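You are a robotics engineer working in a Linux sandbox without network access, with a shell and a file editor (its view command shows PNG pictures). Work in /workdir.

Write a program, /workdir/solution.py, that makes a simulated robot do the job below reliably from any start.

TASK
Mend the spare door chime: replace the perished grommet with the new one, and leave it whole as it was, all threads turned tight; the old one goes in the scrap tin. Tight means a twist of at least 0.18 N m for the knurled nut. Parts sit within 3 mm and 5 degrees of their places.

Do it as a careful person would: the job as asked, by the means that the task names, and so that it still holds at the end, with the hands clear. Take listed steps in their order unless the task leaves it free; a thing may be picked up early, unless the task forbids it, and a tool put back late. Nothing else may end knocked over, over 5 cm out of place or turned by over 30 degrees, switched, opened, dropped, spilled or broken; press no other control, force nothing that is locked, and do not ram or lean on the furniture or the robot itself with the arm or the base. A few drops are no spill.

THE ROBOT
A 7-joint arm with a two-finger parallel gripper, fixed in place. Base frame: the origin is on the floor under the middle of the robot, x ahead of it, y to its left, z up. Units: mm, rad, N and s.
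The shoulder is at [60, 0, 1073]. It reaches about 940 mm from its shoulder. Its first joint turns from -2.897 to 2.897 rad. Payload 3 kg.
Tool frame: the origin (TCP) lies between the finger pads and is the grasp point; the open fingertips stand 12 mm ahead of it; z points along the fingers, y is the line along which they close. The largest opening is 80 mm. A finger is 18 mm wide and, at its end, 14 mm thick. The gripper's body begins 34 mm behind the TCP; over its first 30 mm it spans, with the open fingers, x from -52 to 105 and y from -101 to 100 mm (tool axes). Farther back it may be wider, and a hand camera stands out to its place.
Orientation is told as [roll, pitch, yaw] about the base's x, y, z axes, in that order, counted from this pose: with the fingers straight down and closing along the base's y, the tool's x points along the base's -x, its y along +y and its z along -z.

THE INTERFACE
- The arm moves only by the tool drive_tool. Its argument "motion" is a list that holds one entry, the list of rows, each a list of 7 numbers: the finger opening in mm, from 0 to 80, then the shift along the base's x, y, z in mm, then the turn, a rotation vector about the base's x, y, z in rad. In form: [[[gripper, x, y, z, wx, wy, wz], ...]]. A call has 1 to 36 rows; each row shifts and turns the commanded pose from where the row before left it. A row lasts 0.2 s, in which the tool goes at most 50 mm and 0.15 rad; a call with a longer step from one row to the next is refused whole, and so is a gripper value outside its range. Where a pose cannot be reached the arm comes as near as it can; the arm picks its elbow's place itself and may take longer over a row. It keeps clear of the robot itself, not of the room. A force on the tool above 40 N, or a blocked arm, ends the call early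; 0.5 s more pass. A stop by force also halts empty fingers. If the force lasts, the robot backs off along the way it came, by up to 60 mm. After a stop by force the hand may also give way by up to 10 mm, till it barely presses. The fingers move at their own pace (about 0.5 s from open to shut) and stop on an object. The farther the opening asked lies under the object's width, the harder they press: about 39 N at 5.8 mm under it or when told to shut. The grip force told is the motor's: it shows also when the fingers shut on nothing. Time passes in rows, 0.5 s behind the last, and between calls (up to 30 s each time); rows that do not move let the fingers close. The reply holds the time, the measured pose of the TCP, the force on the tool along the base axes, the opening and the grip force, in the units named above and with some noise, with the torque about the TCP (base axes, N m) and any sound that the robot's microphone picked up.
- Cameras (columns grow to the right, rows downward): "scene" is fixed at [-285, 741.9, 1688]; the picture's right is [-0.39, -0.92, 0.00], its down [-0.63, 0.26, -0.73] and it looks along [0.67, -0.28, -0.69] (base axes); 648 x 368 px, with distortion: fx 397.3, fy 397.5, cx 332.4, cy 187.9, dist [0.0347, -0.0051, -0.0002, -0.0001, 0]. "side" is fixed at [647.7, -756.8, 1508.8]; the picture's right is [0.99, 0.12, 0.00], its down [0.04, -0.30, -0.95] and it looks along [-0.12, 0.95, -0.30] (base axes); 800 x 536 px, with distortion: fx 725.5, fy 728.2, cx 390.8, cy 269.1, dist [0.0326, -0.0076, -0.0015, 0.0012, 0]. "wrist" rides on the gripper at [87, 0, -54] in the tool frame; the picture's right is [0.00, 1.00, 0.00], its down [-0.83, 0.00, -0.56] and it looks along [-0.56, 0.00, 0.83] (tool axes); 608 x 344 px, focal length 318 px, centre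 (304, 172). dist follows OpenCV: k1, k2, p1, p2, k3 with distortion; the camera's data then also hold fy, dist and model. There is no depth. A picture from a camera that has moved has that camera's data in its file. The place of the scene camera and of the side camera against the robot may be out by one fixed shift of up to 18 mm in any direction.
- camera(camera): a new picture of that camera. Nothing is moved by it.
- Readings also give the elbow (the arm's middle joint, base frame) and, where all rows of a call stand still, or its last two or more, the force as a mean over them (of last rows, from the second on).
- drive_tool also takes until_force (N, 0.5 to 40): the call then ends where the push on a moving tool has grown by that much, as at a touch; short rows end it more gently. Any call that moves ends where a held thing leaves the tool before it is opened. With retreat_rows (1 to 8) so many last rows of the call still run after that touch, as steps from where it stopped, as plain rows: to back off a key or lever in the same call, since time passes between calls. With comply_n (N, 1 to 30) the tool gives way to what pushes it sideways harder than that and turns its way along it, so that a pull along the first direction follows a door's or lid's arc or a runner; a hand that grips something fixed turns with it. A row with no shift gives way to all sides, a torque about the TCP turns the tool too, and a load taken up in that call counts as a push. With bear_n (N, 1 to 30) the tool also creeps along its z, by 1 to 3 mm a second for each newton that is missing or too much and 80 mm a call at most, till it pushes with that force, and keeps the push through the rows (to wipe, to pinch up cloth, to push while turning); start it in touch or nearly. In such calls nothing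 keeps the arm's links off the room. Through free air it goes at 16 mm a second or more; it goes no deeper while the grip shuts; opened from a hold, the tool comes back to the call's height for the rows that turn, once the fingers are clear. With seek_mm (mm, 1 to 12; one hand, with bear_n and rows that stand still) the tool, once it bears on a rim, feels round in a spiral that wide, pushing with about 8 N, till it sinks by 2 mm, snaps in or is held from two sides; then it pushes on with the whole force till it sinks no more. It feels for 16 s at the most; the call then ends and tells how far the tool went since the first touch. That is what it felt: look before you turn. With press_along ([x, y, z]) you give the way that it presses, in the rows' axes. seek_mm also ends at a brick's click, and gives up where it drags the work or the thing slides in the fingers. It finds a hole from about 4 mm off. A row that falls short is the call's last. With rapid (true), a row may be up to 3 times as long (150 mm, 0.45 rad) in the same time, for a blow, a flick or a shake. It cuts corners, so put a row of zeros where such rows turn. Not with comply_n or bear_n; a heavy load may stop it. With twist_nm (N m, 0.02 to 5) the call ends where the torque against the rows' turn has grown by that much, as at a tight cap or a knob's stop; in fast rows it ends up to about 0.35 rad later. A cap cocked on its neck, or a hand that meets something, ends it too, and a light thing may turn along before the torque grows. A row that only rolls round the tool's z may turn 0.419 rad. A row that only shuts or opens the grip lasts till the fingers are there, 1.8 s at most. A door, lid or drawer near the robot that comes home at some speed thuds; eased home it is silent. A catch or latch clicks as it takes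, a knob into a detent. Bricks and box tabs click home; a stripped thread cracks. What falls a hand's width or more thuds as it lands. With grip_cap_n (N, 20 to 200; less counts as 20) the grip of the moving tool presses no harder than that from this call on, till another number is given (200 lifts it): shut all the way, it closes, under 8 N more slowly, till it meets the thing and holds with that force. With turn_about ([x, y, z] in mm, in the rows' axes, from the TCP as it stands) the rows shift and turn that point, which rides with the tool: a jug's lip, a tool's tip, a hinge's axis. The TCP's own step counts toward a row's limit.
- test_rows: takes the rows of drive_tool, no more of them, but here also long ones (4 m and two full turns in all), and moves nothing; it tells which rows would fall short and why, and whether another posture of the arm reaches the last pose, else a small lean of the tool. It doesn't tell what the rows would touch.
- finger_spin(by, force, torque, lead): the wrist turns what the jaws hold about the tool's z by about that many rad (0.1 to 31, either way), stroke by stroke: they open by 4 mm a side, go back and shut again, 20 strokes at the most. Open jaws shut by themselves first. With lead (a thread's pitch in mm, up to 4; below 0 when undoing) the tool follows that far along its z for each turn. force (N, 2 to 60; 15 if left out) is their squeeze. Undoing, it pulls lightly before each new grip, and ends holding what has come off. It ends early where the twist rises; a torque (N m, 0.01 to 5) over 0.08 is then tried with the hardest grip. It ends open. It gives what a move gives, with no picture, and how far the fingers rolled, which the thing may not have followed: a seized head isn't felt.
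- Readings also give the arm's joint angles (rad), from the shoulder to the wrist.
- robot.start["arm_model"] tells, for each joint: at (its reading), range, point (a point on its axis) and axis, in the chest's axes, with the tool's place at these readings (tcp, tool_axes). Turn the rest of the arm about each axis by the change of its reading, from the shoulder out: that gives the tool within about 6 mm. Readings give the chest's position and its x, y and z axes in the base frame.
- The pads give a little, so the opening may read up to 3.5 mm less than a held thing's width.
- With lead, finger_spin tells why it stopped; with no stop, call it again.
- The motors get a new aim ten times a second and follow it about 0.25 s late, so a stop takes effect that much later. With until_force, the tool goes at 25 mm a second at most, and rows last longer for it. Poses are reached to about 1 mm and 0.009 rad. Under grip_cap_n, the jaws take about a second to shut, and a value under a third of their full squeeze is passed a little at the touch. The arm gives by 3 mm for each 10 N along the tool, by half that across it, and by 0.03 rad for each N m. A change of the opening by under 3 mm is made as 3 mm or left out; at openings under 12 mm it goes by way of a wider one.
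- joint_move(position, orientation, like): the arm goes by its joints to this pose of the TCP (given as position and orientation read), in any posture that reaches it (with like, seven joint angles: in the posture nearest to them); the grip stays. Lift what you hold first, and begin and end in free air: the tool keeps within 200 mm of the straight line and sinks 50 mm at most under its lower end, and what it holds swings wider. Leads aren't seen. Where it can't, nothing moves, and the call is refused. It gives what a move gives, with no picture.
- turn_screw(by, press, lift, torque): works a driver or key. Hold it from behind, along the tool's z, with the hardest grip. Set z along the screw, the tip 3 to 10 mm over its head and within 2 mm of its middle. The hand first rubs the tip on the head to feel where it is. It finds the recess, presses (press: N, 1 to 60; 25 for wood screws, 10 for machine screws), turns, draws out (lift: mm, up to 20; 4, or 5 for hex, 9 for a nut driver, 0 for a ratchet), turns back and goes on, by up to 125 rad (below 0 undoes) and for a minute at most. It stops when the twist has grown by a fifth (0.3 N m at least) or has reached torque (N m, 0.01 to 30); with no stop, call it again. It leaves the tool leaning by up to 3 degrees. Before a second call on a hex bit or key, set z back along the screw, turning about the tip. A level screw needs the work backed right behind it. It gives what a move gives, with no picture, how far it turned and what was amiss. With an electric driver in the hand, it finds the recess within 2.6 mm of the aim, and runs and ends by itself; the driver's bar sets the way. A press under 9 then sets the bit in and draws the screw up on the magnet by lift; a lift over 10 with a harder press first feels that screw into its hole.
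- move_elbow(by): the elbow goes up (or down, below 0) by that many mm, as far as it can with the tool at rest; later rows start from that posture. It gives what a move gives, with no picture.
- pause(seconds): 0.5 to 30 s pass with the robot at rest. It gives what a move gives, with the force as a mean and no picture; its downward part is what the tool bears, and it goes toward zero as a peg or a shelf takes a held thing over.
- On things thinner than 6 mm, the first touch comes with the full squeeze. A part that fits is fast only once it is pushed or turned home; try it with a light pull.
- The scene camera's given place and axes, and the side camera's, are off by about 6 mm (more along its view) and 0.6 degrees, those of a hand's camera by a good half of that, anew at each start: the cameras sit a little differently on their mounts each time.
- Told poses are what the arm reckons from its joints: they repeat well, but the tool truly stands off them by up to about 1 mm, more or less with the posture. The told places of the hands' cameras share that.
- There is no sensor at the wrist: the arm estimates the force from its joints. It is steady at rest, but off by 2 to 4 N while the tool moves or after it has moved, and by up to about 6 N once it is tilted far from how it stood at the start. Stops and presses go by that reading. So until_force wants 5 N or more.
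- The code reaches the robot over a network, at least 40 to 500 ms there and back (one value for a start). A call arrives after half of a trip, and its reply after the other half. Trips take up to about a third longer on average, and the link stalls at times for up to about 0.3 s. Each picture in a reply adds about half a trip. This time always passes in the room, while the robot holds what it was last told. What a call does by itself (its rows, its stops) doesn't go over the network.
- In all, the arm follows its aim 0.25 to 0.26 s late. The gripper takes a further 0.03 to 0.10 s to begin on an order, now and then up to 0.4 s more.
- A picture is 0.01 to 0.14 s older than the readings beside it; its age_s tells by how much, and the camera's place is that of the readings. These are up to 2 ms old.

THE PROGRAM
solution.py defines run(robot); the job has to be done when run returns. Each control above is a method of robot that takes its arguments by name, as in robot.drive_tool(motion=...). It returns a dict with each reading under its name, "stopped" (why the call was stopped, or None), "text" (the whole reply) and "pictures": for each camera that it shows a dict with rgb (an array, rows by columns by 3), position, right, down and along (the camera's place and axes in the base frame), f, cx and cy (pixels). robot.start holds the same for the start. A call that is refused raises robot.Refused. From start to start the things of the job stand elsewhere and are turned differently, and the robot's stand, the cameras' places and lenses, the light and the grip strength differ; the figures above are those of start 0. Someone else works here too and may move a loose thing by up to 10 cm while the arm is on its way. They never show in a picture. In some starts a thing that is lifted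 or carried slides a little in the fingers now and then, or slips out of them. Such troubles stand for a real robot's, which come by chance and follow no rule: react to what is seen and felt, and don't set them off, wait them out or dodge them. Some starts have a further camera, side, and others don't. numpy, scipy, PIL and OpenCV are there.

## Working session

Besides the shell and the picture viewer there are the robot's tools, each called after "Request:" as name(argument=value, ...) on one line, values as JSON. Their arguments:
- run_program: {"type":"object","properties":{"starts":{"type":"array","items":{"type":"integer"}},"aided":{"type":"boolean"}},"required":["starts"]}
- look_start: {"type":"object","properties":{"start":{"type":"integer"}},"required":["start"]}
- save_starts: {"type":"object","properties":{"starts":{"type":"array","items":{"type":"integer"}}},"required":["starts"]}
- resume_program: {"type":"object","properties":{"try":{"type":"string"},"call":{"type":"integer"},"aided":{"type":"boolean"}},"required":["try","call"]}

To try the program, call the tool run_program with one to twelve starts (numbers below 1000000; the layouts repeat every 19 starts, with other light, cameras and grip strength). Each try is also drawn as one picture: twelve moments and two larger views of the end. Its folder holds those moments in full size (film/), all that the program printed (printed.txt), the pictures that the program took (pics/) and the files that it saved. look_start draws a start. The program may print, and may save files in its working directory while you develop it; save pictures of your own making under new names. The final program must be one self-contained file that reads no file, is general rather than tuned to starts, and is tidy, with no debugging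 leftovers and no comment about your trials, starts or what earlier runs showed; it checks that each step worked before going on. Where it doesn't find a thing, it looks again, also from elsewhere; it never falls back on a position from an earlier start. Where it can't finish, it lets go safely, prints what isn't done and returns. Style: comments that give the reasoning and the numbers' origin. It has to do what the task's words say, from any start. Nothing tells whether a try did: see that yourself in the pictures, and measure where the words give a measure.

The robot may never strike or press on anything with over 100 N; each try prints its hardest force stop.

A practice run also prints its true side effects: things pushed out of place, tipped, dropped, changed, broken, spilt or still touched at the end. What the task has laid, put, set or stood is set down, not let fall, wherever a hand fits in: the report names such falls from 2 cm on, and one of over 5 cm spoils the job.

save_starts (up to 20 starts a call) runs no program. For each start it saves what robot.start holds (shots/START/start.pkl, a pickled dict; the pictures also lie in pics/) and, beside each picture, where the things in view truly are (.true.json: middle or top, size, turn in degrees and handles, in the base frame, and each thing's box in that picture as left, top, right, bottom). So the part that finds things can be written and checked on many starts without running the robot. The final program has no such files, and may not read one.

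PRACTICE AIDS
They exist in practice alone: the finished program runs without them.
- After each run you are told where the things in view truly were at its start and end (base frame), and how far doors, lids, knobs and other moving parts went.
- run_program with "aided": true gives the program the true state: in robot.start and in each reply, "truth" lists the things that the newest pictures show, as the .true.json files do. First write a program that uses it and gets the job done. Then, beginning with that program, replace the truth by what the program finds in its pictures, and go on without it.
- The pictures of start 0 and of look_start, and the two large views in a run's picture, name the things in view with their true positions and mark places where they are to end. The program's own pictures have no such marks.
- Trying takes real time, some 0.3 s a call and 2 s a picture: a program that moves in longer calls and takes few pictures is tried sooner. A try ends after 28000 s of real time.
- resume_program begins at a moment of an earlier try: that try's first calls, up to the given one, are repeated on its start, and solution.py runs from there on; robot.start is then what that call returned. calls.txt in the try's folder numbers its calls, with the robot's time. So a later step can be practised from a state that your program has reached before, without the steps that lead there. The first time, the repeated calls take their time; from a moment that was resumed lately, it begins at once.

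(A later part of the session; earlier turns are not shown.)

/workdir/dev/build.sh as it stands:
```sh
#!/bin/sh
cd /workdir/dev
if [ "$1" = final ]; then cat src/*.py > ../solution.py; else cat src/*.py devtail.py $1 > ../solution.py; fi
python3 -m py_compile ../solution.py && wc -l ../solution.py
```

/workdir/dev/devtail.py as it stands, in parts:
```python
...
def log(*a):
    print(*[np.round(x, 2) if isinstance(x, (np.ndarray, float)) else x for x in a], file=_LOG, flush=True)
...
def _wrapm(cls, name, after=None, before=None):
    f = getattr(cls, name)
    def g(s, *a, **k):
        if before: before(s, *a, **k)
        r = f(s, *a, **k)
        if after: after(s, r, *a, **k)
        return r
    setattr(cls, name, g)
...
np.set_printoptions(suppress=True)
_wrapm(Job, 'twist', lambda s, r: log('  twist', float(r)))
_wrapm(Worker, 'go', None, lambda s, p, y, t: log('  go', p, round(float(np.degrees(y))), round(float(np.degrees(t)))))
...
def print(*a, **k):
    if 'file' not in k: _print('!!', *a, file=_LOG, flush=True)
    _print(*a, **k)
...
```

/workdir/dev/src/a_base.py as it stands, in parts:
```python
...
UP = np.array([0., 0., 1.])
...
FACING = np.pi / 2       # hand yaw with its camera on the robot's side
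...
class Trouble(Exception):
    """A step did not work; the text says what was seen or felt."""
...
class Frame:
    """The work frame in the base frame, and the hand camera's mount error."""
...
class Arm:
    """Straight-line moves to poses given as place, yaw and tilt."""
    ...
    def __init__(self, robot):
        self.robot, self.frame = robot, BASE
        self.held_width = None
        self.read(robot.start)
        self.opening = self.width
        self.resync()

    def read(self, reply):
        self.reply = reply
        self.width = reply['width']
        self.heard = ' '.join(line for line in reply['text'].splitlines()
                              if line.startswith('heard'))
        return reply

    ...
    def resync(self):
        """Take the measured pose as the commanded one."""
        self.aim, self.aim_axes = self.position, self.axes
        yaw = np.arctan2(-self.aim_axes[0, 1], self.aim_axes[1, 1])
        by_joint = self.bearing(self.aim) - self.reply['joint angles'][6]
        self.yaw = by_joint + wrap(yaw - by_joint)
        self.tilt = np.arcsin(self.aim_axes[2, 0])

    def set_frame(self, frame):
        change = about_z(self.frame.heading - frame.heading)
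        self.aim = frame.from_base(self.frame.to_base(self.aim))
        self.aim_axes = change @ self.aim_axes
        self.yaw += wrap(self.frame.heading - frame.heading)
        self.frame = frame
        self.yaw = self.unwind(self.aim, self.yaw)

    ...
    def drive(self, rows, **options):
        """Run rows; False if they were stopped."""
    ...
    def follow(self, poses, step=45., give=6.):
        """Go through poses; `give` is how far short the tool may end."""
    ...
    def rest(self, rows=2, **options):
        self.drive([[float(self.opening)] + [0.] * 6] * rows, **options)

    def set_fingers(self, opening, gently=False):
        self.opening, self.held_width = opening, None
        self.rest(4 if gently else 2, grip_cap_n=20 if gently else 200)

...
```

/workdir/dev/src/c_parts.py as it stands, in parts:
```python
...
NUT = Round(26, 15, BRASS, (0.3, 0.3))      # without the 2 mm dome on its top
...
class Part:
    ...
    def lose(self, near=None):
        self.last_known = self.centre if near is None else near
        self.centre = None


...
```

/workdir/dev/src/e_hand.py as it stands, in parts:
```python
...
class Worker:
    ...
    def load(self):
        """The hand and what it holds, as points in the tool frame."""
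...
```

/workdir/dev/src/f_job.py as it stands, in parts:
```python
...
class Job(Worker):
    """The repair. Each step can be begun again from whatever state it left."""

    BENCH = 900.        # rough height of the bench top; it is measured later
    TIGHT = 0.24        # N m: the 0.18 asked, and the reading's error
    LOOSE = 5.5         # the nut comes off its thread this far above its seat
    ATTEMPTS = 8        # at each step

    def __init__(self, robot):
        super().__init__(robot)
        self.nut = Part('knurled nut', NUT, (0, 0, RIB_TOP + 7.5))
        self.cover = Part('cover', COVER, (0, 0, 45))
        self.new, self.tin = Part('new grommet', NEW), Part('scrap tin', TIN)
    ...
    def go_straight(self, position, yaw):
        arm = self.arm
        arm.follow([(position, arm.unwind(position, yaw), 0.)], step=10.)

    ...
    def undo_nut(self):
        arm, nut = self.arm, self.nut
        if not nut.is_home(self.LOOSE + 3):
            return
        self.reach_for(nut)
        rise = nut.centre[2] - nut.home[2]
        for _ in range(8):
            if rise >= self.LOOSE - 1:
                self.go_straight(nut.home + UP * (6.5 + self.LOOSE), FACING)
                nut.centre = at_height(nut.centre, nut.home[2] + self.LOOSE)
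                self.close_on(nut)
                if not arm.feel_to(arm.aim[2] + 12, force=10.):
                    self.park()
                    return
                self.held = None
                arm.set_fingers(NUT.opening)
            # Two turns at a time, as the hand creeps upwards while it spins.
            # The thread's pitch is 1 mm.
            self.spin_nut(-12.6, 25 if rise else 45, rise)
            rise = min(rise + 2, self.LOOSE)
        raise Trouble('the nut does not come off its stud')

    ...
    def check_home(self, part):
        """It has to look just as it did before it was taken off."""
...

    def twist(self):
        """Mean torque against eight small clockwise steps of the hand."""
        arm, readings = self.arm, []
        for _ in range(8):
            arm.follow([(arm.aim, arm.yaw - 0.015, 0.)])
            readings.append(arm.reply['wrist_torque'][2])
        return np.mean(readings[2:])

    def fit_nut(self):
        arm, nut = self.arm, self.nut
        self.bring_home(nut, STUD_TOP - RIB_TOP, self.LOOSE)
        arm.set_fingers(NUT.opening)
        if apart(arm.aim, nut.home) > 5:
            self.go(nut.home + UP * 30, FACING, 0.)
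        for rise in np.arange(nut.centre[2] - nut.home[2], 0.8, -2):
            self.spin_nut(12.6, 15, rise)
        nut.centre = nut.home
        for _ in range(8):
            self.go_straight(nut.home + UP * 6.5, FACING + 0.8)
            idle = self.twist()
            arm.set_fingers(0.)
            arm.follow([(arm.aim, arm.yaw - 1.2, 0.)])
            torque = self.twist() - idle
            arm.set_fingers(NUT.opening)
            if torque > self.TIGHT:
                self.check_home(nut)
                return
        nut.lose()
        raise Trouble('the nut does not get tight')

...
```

```bash
cd /workdir; for r in 009 012 013 014 015 016; do echo == $r; ls runs/${r}_start0 | tr '\n' ' '; tail -12 runs/${r}_start0/printed.txt | cut -c1-240; done; cat dev/lib0.py | head -60
```

```text
== 009
calls.txt film film.png pics printed.txt solution.py    TRUE knurled nut [441.0, 582.0, 983.0] 122.0 0
CW t 727.2 p [439.7, 582.5, 988.6] o [0.002, -0.003, 0.197] F [-0.1, -0.6, -0.5] T [0.05, -0.03, 0.39] w 25.0 ff 39.5 stop  []
   TRUE knurled nut [441.0, 582.0, 983.0] 121.0 0
CW t 728.8 p [439.8, 582.5, 988.6] o [0.001, -0.004, 0.098] F [0.2, 0.4, -0.6] T [-0.14, -0.05, 0.46] w 25.0 ff 38.7 stop  []
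   TRUE knurled nut [441.0, 582.0, 983.0] 120.0 0
CW t 730.3 p [439.7, 582.5, 988.5] o [0.002, -0.002, -0.005] F [-1.3, -1.8, 1.6] T [-0.24, -0.08, 0.21] w 25.3 ff 38.9 stop  []
   TRUE knurled nut [441.0, 582.0, 983.0] 119.0 0
CW t 731.9 p [439.8, 582.4, 988.5] o [0.002, -0.002, -0.109] F [-0.4, -0.8, 1.5] T [-0.38, 0.01, 0.09] w 25.3 ff 39.2 stop  []
   TRUE knurled nut [441.0, 582.0, 983.0] 119.0 0
CW t 733.5 p [439.8, 582.4, 988.5] o [0.002, -0.002, -0.209] F [-0.9, -0.7, -0.7] T [0.19, -0.24, 0.01] w 25.3 ff 39.0 stop  []
   TRUE knurled nut [441.0, 582.0, 983.0] 119.0 0
grip t 735.1 p [439.8, 582.4, 988.5] o [0.002, -0.002, -0.211] F [-0.6, 0.1, -0.7] T [0.0, -0.21, -0.06] w 40.3 ff 0.2 stop  []
== 012
calls.txt film film.png log.txt meta.pkl pics printed.txt solution.py     floor = float(self.bench.under(heights, centre))
                  ~~~~~~~~~~~~~~~~^^^^^^^^^^^^^^^^^
  File "solution.py", line 768, in under
    return sample(heights, self.cells(points))
  File "solution.py", line 220, in sample
    return values.reshape(-1, *depth)[:len(flat)].reshape(
           ~~~~~~~~~~~~~~~~~~~~~~~~~~~~~~~~~~~~~~~~~~~~~~^
        *pixels.shape[:-1], *depth)
        ^^^^^^^^^^^^^^^^^^^^^^^^^^^
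TypeError: reshape() takes exactly 1 argument (0 given)

last: find the new grommet and the tin
== 013
calls.txt film film.png log.txt meta.pkl pics printed.txt solution.py clear a place for the cover: the hand cannot get at the new grommet
clear a place for the cover: the hand cannot get at the new grommet
clear a place for the cover: the hand cannot get at the new grommet
clear a place for the cover: the hand cannot get at the new grommet
last: clear a place for the cover
== 014
calls.txt film film.png log.txt meta.pkl pics printed.txt solution.py undo the nut: the nut does not come off its stud
undo the nut: there is no free place for the knurled nut
last: undo the nut
== 015
calls.txt film film.png log.txt meta.pkl pics printed.txt solution.py lift the cover off: the arm fell short of a pose
last: lift the cover off
== 016
calls.txt film film.png log.txt meta.pkl pics printed.txt solution.py undo the nut: the part left the fingers
lift the cover off: something lies where the cover is to stand
last: lift the cover off
import numpy as np, cv2, pickle, json
from scipy.spatial.transform import Rotation as Rot
R0=np.diag([-1.,1,-1])
def Rz(a): return Rot.from_euler('z',a).as_matrix()
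def down(yaw,tilt=0.):
    return Rz(yaw)@Rot.from_euler('y',tilt).as_matrix()@R0
class Arm:
    def __init__(s,robot):
        s.r=robot; s.n=0; s.take(robot.start); s.g=s.last['width']; s.truth={}
        s.note(robot.start); s.sync()
    def note(s,rep):
        for t in rep.get('truth',[]) or []: s.truth[t['name']]=t
    def take(s,rep):
        s.last=rep
        if 'position' in rep:
            s.p=np.array(rep['position'],float); s.R=Rot.from_euler('xyz',rep['orientation']).as_matrix()@R0
        return rep
    def show(s,tag,full=False):
        r=s.last
        print(tag,'t',r.get('clock'),'p',r.get('position'),'o',r.get('orientation'),'F',r.get('ft_force'),'T',r.get('wrist_torque'),'w',r.get('width'),'ff',r.get('finger_force'),'stop',(r.get('stopped') or '')[:60], [l for l in r['text'].split('\n') if 'sound' in l or 'heard' in l or 'click' in l or 'thud' in l])
        if full: print(r['text'])
    def rows(s,rows,tag='',full=False,**k):
        s.take(s.r.drive_tool(motion=[[list(map(float,r)) for r in rows]],**k)); s.note(s.last); s.show(tag,full); return s.last
    def yaw(s):
        y=np.arctan2(-s.R[0,1],s.R[1,1]); g=np.arctan2(s.p[1],s.p[0]-60)-s.last['joint angles'][6]
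        return y+2*np.pi*np.round((g-y)/2/np.pi)
    def sync(s): s.cp=s.p.copy(); s.cR=s.R.copy()
    def go(s,p,yaw=None,tilt=0.,g=None,step=40,astep=.13,tag='go',still=0,**k):
        if g is not None: s.g=g
        p=np.array(p,float); d=p-s.cp
        if yaw is None: dy=0; w=np.zeros(3); R=s.cR
        else:
            R=down(yaw,tilt); dy=yaw-s.yaw(); w=Rot.from_matrix(Rz(-dy)@R@s.cR.T).as_rotvec()
        n=int(max(1,np.ceil(np.linalg.norm(d)/step),np.ceil(np.hypot(np.linalg.norm(w),dy)/astep)))
        Rs=[Rot.from_euler('z',dy*i/n)*Rot.from_rotvec(w*i/n) for i in range(n+1)]
        rows=[[s.g,*(d/n),*(Rs[i+1]*Rs[i].inv()).as_rotvec()] for i in range(n)]+[[s.g,0,0,0,0,0,0]]*still
        p0=s.cp
        while rows:
            s.rows(rows[:36],tag,**k); rows=rows[36:]
            if s.last['stopped']: break
        s.cp=p; s.cR=R
        if s.last['stopped']:
            e=d/np.linalg.norm(d); s.cp=p0+e*((s.p-p0)@e)
        print('    err',np.round(s.p-s.cp,2), np.round(Rot.from_matrix(s.R@R.T).as_rotvec(),4))
        if not s.last['stopped'] and np.linalg.norm(s.p-p)>10: print(s.last['text']); raise SystemExit
        return s.last
    def grip(s,g,n=1,**k):
        s.g=g; return s.rows([[g,0,0,0,0,0,0]]*n,'grip',**k)
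    def snap(s,name,cam='wrist'):
        rep=s.r.camera(camera=cam); s.note(rep)
        pic=dict(rep['pictures'][cam]); pic['tcp']=s.p; pic['R']=s.R; pic['truth']=rep.get('truth'); pic['width']=s.last.get('width')
        pickle.dump(pic,open(f'{name}.pkl','wb'))
        cv2.imwrite(f'{name}.png',pic['rgb'][:,:,::-1])
        return pic
```

```bash
cd /workdir; grep -v err runs/009_start0/printed.txt | tail -100 | sed -e 's/F \[[^]]*\]//; s/p \[[^]]*\]//; s/stop  \[\]//; s/TRUE knurled nut//' | paste - - | cut -c1-150 | head -50; sed -n '/def run/,$p' runs/009_start0/solution.py | tail -25; head -3 runs/009_start0/calls.txt; sed -n '/def run/,$p' runs/008_start0/solution.py | tail -14
```

```text
go t 673.0  o [0.002, -0.004, 0.791]  T [-0.17, -0.08, -0.03] w 39.7 ff 0.0 	go t 674.5  o [0.002, -0.004, 0.789]  T [-0.18, -0.19, 0.04] w 39.7 ff 0.
    [441.0, 582.0, 983.0] 118.0 0	grip t 676.4  o [0.002, -0.004, 0.789]  T [-0.28, -0.17, -0.12] w 25.0 ff 39.1 
cw t 677.6  o [0.001, -0.003, 0.778]  T [-0.19, -0.19, 0.26] w 25.0 ff 39.4 	cw t 678.9  o [0.002, -0.003, 0.766]  T [-0.13, -0.15, 0.34] w 25.0 ff 38
cw t 680.2  o [0.002, -0.004, 0.754]  T [-0.02, -0.04, 0.25] w 25.0 ff 39.0 	cw t 681.5  o [0.002, -0.004, 0.735]  T [-0.18, -0.13, 0.34] w 25.0 ff 38
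cw t 682.8  o [0.0, -0.004, 0.723]  T [-0.05, -0.15, 0.4] w 25.0 ff 39.0 	cw t 684.1  o [0.0, -0.004, 0.707]  T [-0.26, -0.2, 0.41] w 25.0 ff 38.4 
cw t 685.4  o [0.0, -0.004, 0.689]  T [-0.01, -0.06, 0.35] w 25.0 ff 38.5 	cw t 686.7  o [0.0, -0.003, 0.677]  T [-0.11, -0.19, 0.34] w 25.0 ff 39.3 
cw t 688.0  o [0.0, -0.003, 0.661]  T [-0.21, -0.26, 0.37] w 25.0 ff 39.0 	cw t 689.3  o [0.0, -0.003, 0.649]  T [-0.24, -0.28, 0.2] w 25.3 ff 39.5 
    [441.0, 582.0, 983.0] 117.0 0	CW t 690.8  o [0.0, -0.003, 0.548]  T [0.04, -0.32, 0.39] w 25.3 ff 38.5 
    [441.0, 582.0, 983.0] 117.0 0	CW t 692.4  o [0.002, -0.004, 0.442]  T [-0.09, -0.08, 0.28] w 25.3 ff 39.0 
    [441.0, 582.0, 983.0] 117.0 0	CW t 693.9  o [0.002, -0.003, 0.342]  T [0.18, -0.07, 0.07] w 25.3 ff 38.7 
    [441.0, 582.0, 983.0] 117.0 0	CW t 695.5  o [0.002, -0.003, 0.241]  T [-0.53, -0.09, 0.22] w 25.0 ff 39.0 
    [441.0, 582.0, 983.0] 117.0 0	grip t 697.2  o [0.002, -0.003, 0.241]  T [-0.3, -0.03, 0.09] w 40.0 ff 0.1 
grip t 698.7  o [0.002, -0.003, 0.241]  T [-0.05, 0.01, 0.09] w 25.0 ff 39.1 	ccw t 700.0  o [0.002, -0.003, 0.246]  T [-0.35, -0.06, -0.16] w 25.0 ff
ccw t 701.3  o [0.002, -0.004, 0.26]  T [-0.12, 0.01, -0.16] w 25.0 ff 39.2 	ccw t 702.6  o [0.002, -0.004, 0.274]  T [-0.34, -0.17, -0.17] w 25.0 ff 
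ccw t 703.9  o [0.002, -0.004, 0.292]  T [-0.02, 0.07, -0.23] w 25.0 ff 39.0 	ccw t 705.2  o [0.002, -0.003, 0.305]  T [0.22, 0.14, -0.11] w 25.0 ff 3
ccw t 706.4  o [0.002, -0.003, 0.321]  T [-0.22, -0.01, -0.33] w 25.3 ff 39.0 	ccw t 707.7  o [0.002, -0.004, 0.333]  T [-0.17, -0.11, -0.33] w 25.3 f
ccw t 709.0  o [0.001, -0.002, 0.349]  T [-0.02, -0.04, -0.1] w 25.3 ff 38.8 	ccw t 710.3  o [0.002, -0.002, 0.365]  T [0.05, 0.06, -0.12] w 25.3 ff 3
ccw t 711.6  o [0.002, -0.001, 0.38]  T [-0.07, 0.03, -0.16] w 25.3 ff 39.6 	    [441.0, 582.0, 983.0] 118.0 0
CCW t 713.2  o [0.002, -0.002, 0.482]  T [-0.02, 0.11, -0.02] w 25.3 ff 38.6 	    [441.0, 582.0, 983.0] 124.0 0
CCW t 714.7  o [0.002, -0.002, 0.585]  T [0.11, -0.04, 0.04] w 25.3 ff 38.6 	    [441.0, 582.0, 983.0] 129.0 0
CCW t 716.3  o [0.002, -0.001, 0.691]  T [0.08, 0.07, 0.06] w 25.3 ff 39.1 	    [441.0, 582.0, 983.0] 136.0 0
CCW t 717.9  o [0.002, -0.002, 0.789]  T [-0.2, -0.01, 0.03] w 25.3 ff 39.0 	    [441.0, 582.0, 984.0] 141.0 0
CW t 719.4  o [0.0, -0.002, 0.691]  T [0.07, -0.21, 0.04] w 25.3 ff 38.9 	    [441.0, 582.0, 983.0] 136.0 0
CW t 721.0  o [0.0, -0.003, 0.59]  T [-0.03, -0.04, -0.09] w 25.3 ff 39.2 	    [441.0, 582.0, 983.0] 130.0 0
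CW t 722.6  o [0.0, -0.003, 0.492]  T [-0.13, 0.14, 0.24] w 25.3 ff 39.0 	    [441.0, 582.0, 983.0] 126.0 0
CW t 724.2  o [0.002, -0.003, 0.391]  T [0.04, -0.02, 0.05] w 25.0 ff 39.4 	    [441.0, 582.0, 983.0] 124.0 0
CW t 725.7  o [0.002, -0.004, 0.295]  T [-0.07, -0.01, -0.03] w 25.0 ff 38.6 	    [441.0, 582.0, 983.0] 122.0 0
CW t 727.2  o [0.002, -0.003, 0.197]  T [0.05, -0.03, 0.39] w 25.0 ff 39.5 	    [441.0, 582.0, 983.0] 121.0 0
CW t 728.8  o [0.001, -0.004, 0.098]  T [-0.14, -0.05, 0.46] w 25.0 ff 38.7 	    [441.0, 582.0, 983.0] 120.0 0
CW t 730.3  o [0.002, -0.002, -0.005]  T [-0.24, -0.08, 0.21] w 25.3 ff 38.9 	    [441.0, 582.0, 983.0] 119.0 0
CW t 731.9  o [0.002, -0.002, -0.109]  T [-0.38, 0.01, 0.09] w 25.3 ff 39.2 	    [441.0, 582.0, 983.0] 119.0 0
CW t 733.5  o [0.002, -0.002, -0.209]  T [0.19, -0.24, 0.01] w 25.3 ff 39.0 	    [441.0, 582.0, 983.0] 119.0 0
grip t 735.1  o [0.002, -0.002, -0.211]  T [0.0, -0.21, -0.06] w 40.3 ff 0.2 	
def run(robot):
    A=Arm(robot); A.g=40
    def tr(*names):
        for t in A.r.camera(camera='wrist')['truth']:
            if t['name'] in names: print('   TRUE',t['name'],t['centre'],t['yaw'],t['tilt'])
    a=np.radians(-44.87); yaw=a+np.pi/2
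    A.take(robot.pause(seconds=.5)); A.sync()
    A.go([439.6,582.4,1000],yaw); A.go([439.6,582.4,989.5],step=3); tr('knurled nut')
    A.grip(0,3)
    for i in range(10):
        A.rows([[0,0,0,0,0,0,-.015]]+[[0,0,0,0,0,0,0]]*2,'cw'); 
    tr('knurled nut')
    for i in range(4):
        A.rows([[0,0,0,0,0,0,-.1]]+[[0,0,0,0,0,0,0]]*2,'CW'); tr('knurled nut')
    A.grip(40,3); A.grip(0,3)
    for i in range(10):
        A.rows([[0,0,0,0,0,0,.015]]+[[0,0,0,0,0,0,0]]*2,'ccw'); 
    tr('knurled nut')
    for i in range(4):
        A.rows([[0,0,0,0,0,0,.1]]+[[0,0,0,0,0,0,0]]*2,'CCW'); tr('knurled nut')
    for i in range(10):
        A.rows([[0,0,0,0,0,0,-.1]]+[[0,0,0,0,0,0,0]]*2,'CW'); tr('knurled nut')
    A.grip(40,3)
1 3.0 s drive_tool
2 3.2 s camera
3 5.5 s drive_tool
        A.go(P(x,-42,978)); A.go(P(x,-42,970),step=4); settle(P(x,-42,970)); A.snap(f'f5{x}')
        A.go(P(x,-42,945),step=2,until_force=6); A.snap(f'f6{x}'); tr('keeper cap')
        for k in range(7):
            A.go(A.cp-Z*1.5,step=1)
        tr('keeper cap'); A.go(P(x,-42,953)); A.go(P(x,-42,955)); A.go(P(x,-42,953)); A.grip(30); A.go(P(x,-42,1000)); tr('keeper cap')
    A.go([607.4,458.0,1020],yaw,g=60); A.go([607.4,458.0,960.5],step=20); A.grip(0,2); A.go([607.4,458.0,1060],step=20)
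    A.go(P(0,0,1060),a+np.pi,step=25); A.snap('g1'); tr('chime cover')
    A.go(P(0,0,1010),step=10); settle(P(0,0,1010)); A.go(P(0,0,968),step=3,until_force=7); A.snap('g2'); A.grip(60); A.go(P(0,0,1040)); tr('chime cover')
    A.go([388.1,373.3,1040],yaw,g=40); A.go([388.1,373.3,930]); A.go([388.1,373.3,914],step=4); A.grip(0,2); A.go([388.1,373.3,1020]); A.go(P(0,0,1020)); A.snap('g3')
    A.go(P(0,0,1006),step=4); settle(P(0,0,1006)); A.go(P(0,0,985),step=2,until_force=6); A.snap('g4'); tr('knurled nut')
    for i in range(4):
        A.take(robot.finger_spin(by=12.6,force=20,lead=1.0,torque=0.3)); A.show('spin',True); tr('knurled nut')
        if A.last['stopped']: break
    A.snap('g5')
```

```bash
cd /workdir/dev; python3 - <<'E'
import pickle
print(list(pickle.load(open('../runs/021_start12/meta.pkl','rb'))['frame'].round(5)))
E
grep -n -E '^(43[5-9]|44[0-9]) ' ../runs/021_start12/calls.txt; grep -c . ../runs/021_start12/calls.txt; grep -E '^# 44[0-9] ' ../runs/021_start12/log.txt | cut -c1-80
```

```text
[np.float64(0.00349), np.float64(0.0013), np.float64(-0.00571), np.float64(2.3483), np.float64(-0.70282), np.float64(-1.95678), np.float64(440.48275), np.float64(582.16464), np.float64(900.28291), np.float64(-0.78498)]
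435:435 639.9 s drive_tool
436:436 640.9 s drive_tool
437:437 642.6 s drive_tool
438:438 643.8 s drive_tool
439:439 644.8 s drive_tool
440:440 645.6 s drive_tool
441:441 695.1 s finger_spin
442:442 696.1 s drive_tool
443:443 696.9 s drive_tool
444:444 746.6 s finger_spin
445:445 747.6 s drive_tool
446:446 748.4 s drive_tool
447:447 804.5 s finger_spin
448:448 805.5 s drive_tool
449:449 806.4 s drive_tool
614
# 440 drive_ 1 t 645.6 [ 0.3 -0.5 93.9] F [0.4, 0.8, 2.1] Tz 0.13 w 36.2  
# 441 finger  t 695.1 [ 0.4  0.  92.7] F [0.2, 1.4, 0.5] Tz 0.15 w 39.4 {'by': 1
# 442 drive_ 2 t 696.1 [ 0.5 -0.  92.6] F [0.1, 1.4, 0.4] Tz 0.15 w 36.4 {'grip_
# 443 drive_ 1 t 696.9 [ 0.3 -0.  92.7] F [0.1, 0.8, 1.0] Tz 0.11 w 36.4  
# 444 finger  t 746.6 [ 0.7 -0.5 90.8] F [0.0, -0.5, 0.6] Tz 0.05 w 39.4 {'by': 
# 445 drive_ 2 t 747.6 [ 0.7 -0.5 90.8] F [0.1, -0.5, 0.6] Tz 0.05 w 36.4 {'grip
# 446 drive_ 1 t 748.4 [-0.5  0.1 90.4] F [0.6, -0.1, 1.1] Tz 0.14 w 36.4  
# 447 finger  t 804.5 [ 0.7 -0.1 88.7] F [-0.4, 1.1, 2.0] Tz 0.04 w 39.5 {'by': 
# 448 drive_ 2 t 805.5 [ 0.7 -0.1 88.7] F [-0.4, 1.2, 1.9] Tz 0.04 w 36.5 {'grip
# 449 drive_ 2 t 806.4 [-0.6 -0.2 88.6] F [1.0, 1.0, 1.1] Tz 0.01 w 36.5  
```

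```bash
cd /workdir/dev; cat > e8.py <<'E'

def run(robot):
    arm = Arm(robot); arm.set_frame(Frame([0.00349,0.0013,-0.00571,2.3483,-0.70282,-1.95678,440.48275,582.16464,900.28291,-0.78498]))
    arm.opening = 36.
    def yaw():
        for t in robot.camera(camera='wrist')['truth']:
            if t['name']=='knurled nut': return t['yaw']
    def T(): return arm.reply['wrist_torque'][2]
    print('yaw', yaw())
    P = np.array([0,0,89.])
    for k, (y0, steps) in enumerate([(0,[.015]*6),(0.1,[.015]*6),(0.2,[.02]),(0.3,[.04]),(0.4,[.04]),(0.5,[.08]),(0.6,[.08]),(0.05,[.01]*12),(0.15,[.03]*12), (0.25,[.02,.02]), (0.35,[.02,.02]), (0.45,[.02,.02])]):
        arm.follow([(P, FACING+y0+0.05, 0.)]); arm.follow([(P, FACING+y0, 0.)])
        r=[T()]; arm.set_fingers(0.); r.append(T()); w=[arm.width]; ff=arm.reply['finger_force']
        for s in steps:
            arm.follow([(arm.aim, arm.yaw-s, 0.)]); r.append(T()); w.append(arm.width)
        lag = Rotation.from_matrix(arm.axes @ arm.aim_axes.T).as_rotvec()[2]
        arm.rest(3); r.append(T())
        held=T(); arm.set_fingers(36.); 
        lag2 = Rotation.from_matrix(arm.axes @ arm.aim_axes.T).as_rotvec()[2]
        print(y0, steps[0], r, 'open', T(), 'diff', round(held-T(),2), 'w', w[0], w[-1], ff, 'lag', round(lag,4), round(lag2,4), 'yaw', yaw())
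    for nm in (0.2,0.25,0.3,0.4):
        arm.follow([(P, FACING+0.5, 0.)]); arm.set_fingers(0.)
        arm.drive([[0.,0,0,0,0,0,-.02]]*36, twist_nm=nm); held=T(); st=arm.reply['stopped']; arm.resync(); y=arm.yaw; arm.set_fingers(36.)
        print('twist_nm', nm, held, T(), round(FACING+.5-y,3), st, yaw())
    arm.read(robot.finger_spin(by=1.5, force=40, torque=0.25, lead=1.)); print(arm.reply['text'][-200:], yaw())
E
cat src/a_base.py src/b_view.py e8.py > ../solution.py
```

```text
(no output)
```

Request:
resume_program(try="021_start12", call=448, aided=true)

```text
start 12: the program ran to its end; ended at 944 s after 142 calls; force stops 0; side effects: none; picture: runs/022_start12/film.png
truly, at the start (base frame, mm): new grommet middle [538.0, 387.0, 905.0], turned -163.0 degrees; chime cover middle [441.0, 582.0, 945.0], turned -45.0 degrees; knurled nut middle [441.0, 582.0, 984.0], turned -45.0 degrees; chime scrap top [174.0, 708.0, 904.0], turned -18.0 degrees
truly, at the end (base frame, mm): new grommet middle [378.0, 584.0, 928.0], turned -114.0 degrees; chime cover middle [441.0, 582.0, 945.0], turned -46.0 degrees; knurled nut middle [441.0, 582.0, 984.0], turned -34.0 degrees; perished grommet middle [174.0, 707.0, 909.0], turned -45.0 degrees; chime scrap top [174.0, 708.0, 904.0], turned -18.0 degrees; torch middle [515.0, 798.0, 922.0], turned -155.0 degrees; tape measure middle [663.0, 734.0, 933.0], turned 165.0 degrees; scrap tin middle [174.0, 708.0, 914.0], turned -18.0 degrees; battery tester spring contact middle [612.0, 331.0, 925.0], slid to -0.0 (shut 0.0, open 6.0); workbench right drawer middle [585.0, 455.0, 731.0], slid to 0.0 (shut 0.0, open 370.0); rubber mallet middle [833.0, 508.0, 929.0], turned 143.0 degrees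; battery tester middle [649.0, 324.0, 915.0], turned -53.0 degrees; battery tester button middle [641.0, 293.0, 920.0], slid to -0.0 (shut 0.0, open 2.0); faucet drawer of the organizer middle [422.0, 1000.0, 1014.0], slid to 0.0 (shut 0.0, open 110.0); spare drawer of the organizer middle [422.0, 1000.0, 927.0], slid to 0.0 (shut 0.0, open 110.0); anchors drawer of the organizer middle [422.0, 1000.0, 1099.0], slid to 0.0 (shut 0.0, open 110.0)
truly, parts that move: battery tester spring contact slides from 0 (shut) to 6 (open) mm: -0 at the start, -0 to -0 on the way, -0 at the end; battery tester button slides from 0 (shut) to 2 (open) mm: -0 at the start, -0 to -0 on the way, -0 at the end; anchors drawer of the organizer slides from 0 (shut) to 110 (open) mm: 0 at the start, 0 to 0 on the way, 0 at the end; faucet drawer of the organizer slides from 0 (shut) to 110 (open) mm: 0 at the start, 0 to 0 on the way, 0 at the end; washers drawer of the organizer slides from 0 (shut) to 110 (open) mm: -0 at the start, -0 to -0 on the way, -0 at the end; spare drawer of the organizer slides from 0 (shut) to 110 (open) mm: 0 at the start, 0 to 0 on the way, 0 at the end; felt drawer of the organizer slides from 0 (shut) to 110 (open) mm: 0 at the start, 0 to 0 on the way, 0 at the end; workbench right drawer slides from 0 (shut) to 370 (open) mm: 0 at the start, 0 to 0 on the way, 0 at the end
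yaw -31.0
0 0.015 [0.15, 0.13, 0.33, 0.33, 0.32, 0.33, 0.32, 0.51, 0.19] open 0.2 diff -0.01 w 25.0 24.8 36.1 lag 0.0092 -0.0028 yaw -31.0
0.1 0.015 [0.06, 0.04, 0.27, 0.26, 0.24, 0.24, 0.25, 0.3, 0.26] open 0.05 diff 0.21 w 25.2 25.1 36.1 lag 0.0032 -0.0018 yaw -32.0
0.2 0.02 [0.12, 0.03, 0.23, 0.14] open 0.08 diff 0.06 w 25.3 25.3 35.6 lag 0.0062 0.0032 yaw -32.0
0.3 0.04 [0.23, 0.26, 0.41, 0.42] open 0.1 diff 0.32 w 25.3 25.4 36.0 lag 0.0062 0.0032 yaw -32.0
0.4 0.04 [0.19, 0.16, 0.4, 0.29] open 0.06 diff 0.23 w 25.2 25.2 35.8 lag 0.0132 0.0002 yaw -32.0
0.5 0.08 [0.13, 0.35, 0.47, 0.41] open 0.26 diff 0.15 w 25.0 25.2 36.0 lag 0.0092 0.0042 yaw -32.0
0.6 0.08 [0.04, 0.02, 0.35, 0.04] open 0.12 diff -0.08 w 25.0 24.8 35.8 lag 0.0082 0.0032 yaw -32.0
0.05 0.01 [-0.01, 0.05, 0.05, 0.21, 0.15, 0.27, 0.34, 0.17, 0.28, 0.34, 0.32, 0.23, 0.31, 0.32, 0.32] open 0.12 diff 0.2 w 25.2 24.8 36.2 lag 0.0112 -0.0018 yaw -33.0
0.15 0.03 [0.18, 0.25, 0.39, 0.36, 0.22, 0.35, 0.35, 0.36, 0.15, 0.31, 0.42, 0.41, 0.41, 0.47, 0.43] open 0.17 diff 0.26 w 25.3 25.1 36.0 lag 0.0122 -0.0018 yaw -33.0
0.25 0.02 [0.09, 0.2, 0.26, 0.19, 0.03] open 0.14 diff -0.11 w 25.3 25.4 35.1 lag 0.0082 -0.0008 yaw -33.0
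0.35 0.02 [0.23, 0.17, 0.43, 0.57, 0.57] open 0.23 diff 0.34 w 25.2 25.3 35.9 lag 0.0092 -0.0038 yaw -33.0
0.45 0.02 [0.04, -0.12, 0.36, 0.25, 0.2] open 0.1 diff 0.1 w 25.0 25.1 36.5 lag 0.0062 -0.0008 yaw -33.0
twist_nm 0.2 -0.02 0.06 0.01 stopped in row 2: the torque grew by the amount asked; the commanded pose is now the measured one -33.0
twist_nm 0.25 0.19 0.09 0.036 stopped in row 3: the torque grew by the amount asked; the commanded pose is now the measured one -34.0
twist_nm 0.3 -0.07 0.09 0.026 stopped in row 3: the torque grew by the amount asked; the commanded pose is now the measured one -34.0
twist_nm 0.4 0.34 0.22 0.192 stopped in row 12: the torque grew by the amount asked; the commanded pose is now the measured one -34.0
301.9]
chest position: [-0.0, 0.2, 1073.1]
chest axes: [[1.0, 0.0, 0.0], [0.0, 1.0, 0.0], [0.0, 0.0, 1.0]]
fingers rolled: 0.035
strokes: 2
stopped: the twist at the wrist rose to the torque asked for -34.0
```

```bash
cd /workdir/runs; sed -n '/== put the old grommet/,/== put the tone bar back/p' 021_start12/log.txt | grep -v 'miss' | cut -c1-175 | sed -e "s/{'until_force': 6.0}/uf/; s/{'grip_cap_n': /cap/" | grep -v 'camera wrist' | awk 'NR<14 || NR>38'
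```

```text
== put the old grommet in the tin call 221
  go [-46.  -42.   69.8] 90 0
# 223 drive_ 16 t 406.1 [-45.4 -41.6  71.1] F [-2.5, -1.3, 0.6] Tz 0.1 w 26.9  
# 224 drive_ 1 t 406.9 [-46.  -41.8  69.3] F [-2.4, -1.8, 0.2] Tz 0.1 w 26.9  
# 225 drive_ 2 t 408.1 [-46.  -41.8  69.4] F [-2.4, -1.9, 0.1] Tz 0.1 w 35.9 cap200} 
# 226 drive_ 1 t 408.9 [-46.  -41.8  69.3] F [-2.3, -1.9, 0.2] Tz 0.11 w 35.9  
  still old grommet True rating 0.69 [-45.72 -42.71  27.5 ] true-est [0.2 1.3 0.2] tilt 0 yaw 0
# 228 drive_ 1 t 410.0 [-45.4 -42.5  49.6] F [-2.4, -2.1, -0.9] Tz 0.09 w 35.9  
# 229 drive_ 4 t 411.4 [-45.3 -42.1  34.9] F [-0.5, 0.6, 0.6] Tz 0.27 w 35.9 uf 
# 230 drive_ 1 t 412.2 [-45.3 -42.1  35. ] F [-0.4, 0.5, 0.6] Tz 0.26 w 35.9  
  still old grommet True rating 0.52 [-45.84 -41.35  27.5 ] true-est [ 0.3 -0.1  0.2] tilt 0 yaw 0
# 232 drive_ 4 t 414.2 [-45.3 -42.1  35. ] F [-0.5, 0.6, 0.6] Tz 0.26 w 25.3 cap20} 
# 233 drive_ 7 t 416.2 [-45.4 -42.4  54.9] F [0.2, 1.0, -1.0] Tz -0.08 w 25.3  
# 259 drive_ 1 t 439.8 [ 208.6 -131.2   28.2] F [-0.4, -0.6, 1.2] Tz 0.11 w 36.2  
# 260 drive_ 4 t 441.2 [ 208.6 -130.8   12.9] F [-0.8, -1.7, 1.8] Tz 0.16 w 36.2 uf 
# 261 drive_ 1 t 442.0 [ 208.6 -130.9   12.6] F [-0.7, -1.6, 1.6] Tz 0.15 w 36.2  
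  still new grommet True rating 0.69 [ 208.5  -131.67    5.5 ] true-est [-0.2  1.7 -0.8] tilt 0 yaw -73
# 263 drive_ 4 t 444.4 [ 208.7 -131.    12.7] F [-0.7, -1.5, 1.6] Tz 0.15 w 22.4 cap20} 
# 264 drive_ 7 t 446.4 [ 208.6 -131.5   32.9] F [-0.9, -1.4, -0.8] Tz 0.12 w 22.4  
  go [-45.84 -40.69  76.72] 90 0
# 265 drive_ 16 t 450.2 [-45.3 -40.5  76.5] F [-0.3, -0.3, 0.1] Tz 0.13 w 22.4  
# 266 drive_ 1 t 451.0 [-45.6 -40.4  76.5] F [-0.5, 0.4, 1.0] Tz 0.17 w 22.4  
  hold new grommet  still 0.49 [ 0.7 -0.   7.2] 0.1 moved 0.50 [ 0.7 -0.   6. ] -3.1 TRUE [-0.3 -0.1  7.8] tilt 0 yaw -72 (hand yaw 90 tilt -0 w 22.4)
# 268 drive_ 3 t 452.4 [-45.8 -40.2  72.6] F [-0.8, 0.9, 2.0] Tz 0.18 w 22.4 uf 
# 269 drive_ 2 t 453.4 [-45.7 -40.4  70.5] F [-0.6, 1.4, 2.6] Tz 0.17 w 22.4 uf 
# 270 drive_ 2 t 454.4 [-45.4 -41.7  67.3] F [0.3, 1.8, 2.1] Tz 0.09 w 22.4 uf 
# 271 drive_ 2 t 455.4 [-46.2 -40.5  65.5] F [0.0, 1.6, 1.5] Tz 0.07 w 22.4 uf 
# 272 drive_ 19 t 457.1 [-46.2 -40.2  60.5] F [0.2, 0.5, 1.8] Tz 0.14 w 22.2 uf stopped in row 6: the force on the tool changed by as much as was asked; the 
# 273 drive_ 1 t 457.9 [-46.2 -40.2  60.7] F [0.1, 0.6, 1.8] Tz 0.14 w 22.2  
  hold new grommet  still 0.49 [ 0.7 -0.   7.2] -3.3 moved 0.49 [0.7 0.  7.2] -3.3 TRUE [-0.1  0.7  7. ] tilt 4 yaw -70 (hand yaw 90 tilt -0 w 22.2)
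# 275 drive_ 2 t 464.6 [-45.4 -42.4  35.2] F [0.2, -0.8, 2.5] Tz 0.26 w 23.6 {'bear_n': 8, 'seek_mm': 4} the tool went since the first touch: [-0.8, -2.2, -24.6] | stopped in 
# 276 drive_ 4 t 466.0 [-45.4 -42.4  35.2] F [0.2, -1.2, 3.0] Tz 0.29 w 23.6 {'until_force': 8.0} stopped in row 4: the force on the tool changed by as much as was asked; the 
# 277 drive_ 2 t 467.2 [-45.4 -42.4  35.1] F [0.2, -1.4, 2.2] Tz 0.29 w 35.6 cap200} 
  check_home new grommet seen [-45.72 -42.71  27.5 ] [-45.84 -41.35  27.5 ]
  go [-46.  -42.   69.8] 90 0
# 278 drive_ 1 t 468.0 [-45.3 -42.4  55. ] F [-0.6, 0.0, 0.7] Tz 0.09 w 35.6  
# 279 drive_ 1 t 468.8 [-46.1 -41.7  69.9] F [-1.9, 0.8, -1.1] Tz 0.03 w 35.6  
# 280 drive_ 2 t 469.8 [-46.2 -41.6  69.9] F [-1.9, 0.9, -0.8] Tz 0.03 w 35.6 cap200} 
# 281 drive_ 1 t 470.6 [-46.2 -41.6  69.9] F [-1.9, 0.9, -0.7] Tz 0.04 w 35.6  
  still new grommet True rating 0.73 [-45.48 -43.37  27.5 ] true-est [-0.   0.5  0.2] tilt 0 yaw -69
== put the tone bar back call 282
```

```bash
cd /workdir/dev; python3 - <<'E'
import re
p='src/a_base.py'; s=open(p).read()
s=s.replace("self.opening = self.width\n","self.opening = min(self.width, 80.)\n")
open(p,'w').write(s)
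p='src/f_job.py'; s=open(p).read()
a=s.index("    def twist(self):"); b=s.index("    def fit_nut(self):")
s=s[:a]+'''    def wring_nut(self, yaw):
        """One stroke with the hardest grip; True if the nut was tight."""
        arm = self.arm
        # The joints' friction is part of the torque reading. After a first
        # small turn the same way, it no longer adds to the reading's rise.
        for swing in (0.06, 0.):
            self.go_straight(self.nut.home + UP * 6.5, yaw + swing)
        arm.set_fingers(0.)
        tight = not arm.drive([[0.] * 6 + [-0.03]] * 12, twist_nm=self.TIGHT)
        arm.resync()
        # Going on till the pads slide over the knurls gives all the hand has.
        arm.follow([(arm.aim, arm.yaw - 0.8, 0.)])
        arm.set_fingers(NUT.opening)
        return tight

'''+s[b:]
a=s.index("        for _ in range(8):\n            self.go_straight(nut.home + UP * 6.5, FACING + 0.8)"); b=s.index("        nut.lose()\n        raise Trouble('the nut does not get tight')")
s=s[:a]+'''        strokes = []
        for count in range(12):
            strokes.append(self.wring_nut(FACING + 0.8 - 0.07 * (count % 4)))
            if sum(strokes[-3:]) >= 2:
                self.check_home(nut)
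                return
'''+s[b:]
s=s.replace("TIGHT = 0.24        # N m: the 0.18 asked, and the reading's error","TIGHT = 0.3         # N m: the 0.18 asked, and the reading's error")
open(p,'w').write(s)
p='devtail.py'; s=open(p).read()
s=s.replace("_wrapm(Job, 'twist', lambda s, r: log('  twist', float(r)))","_wrapm(Job, 'wring_nut', lambda s, r, y: log('  twist', r, s.arm.reply['finger_force']))")
open(p,'w').write(s)
E
./build.sh
```

```text
1738 ../solution.py
```

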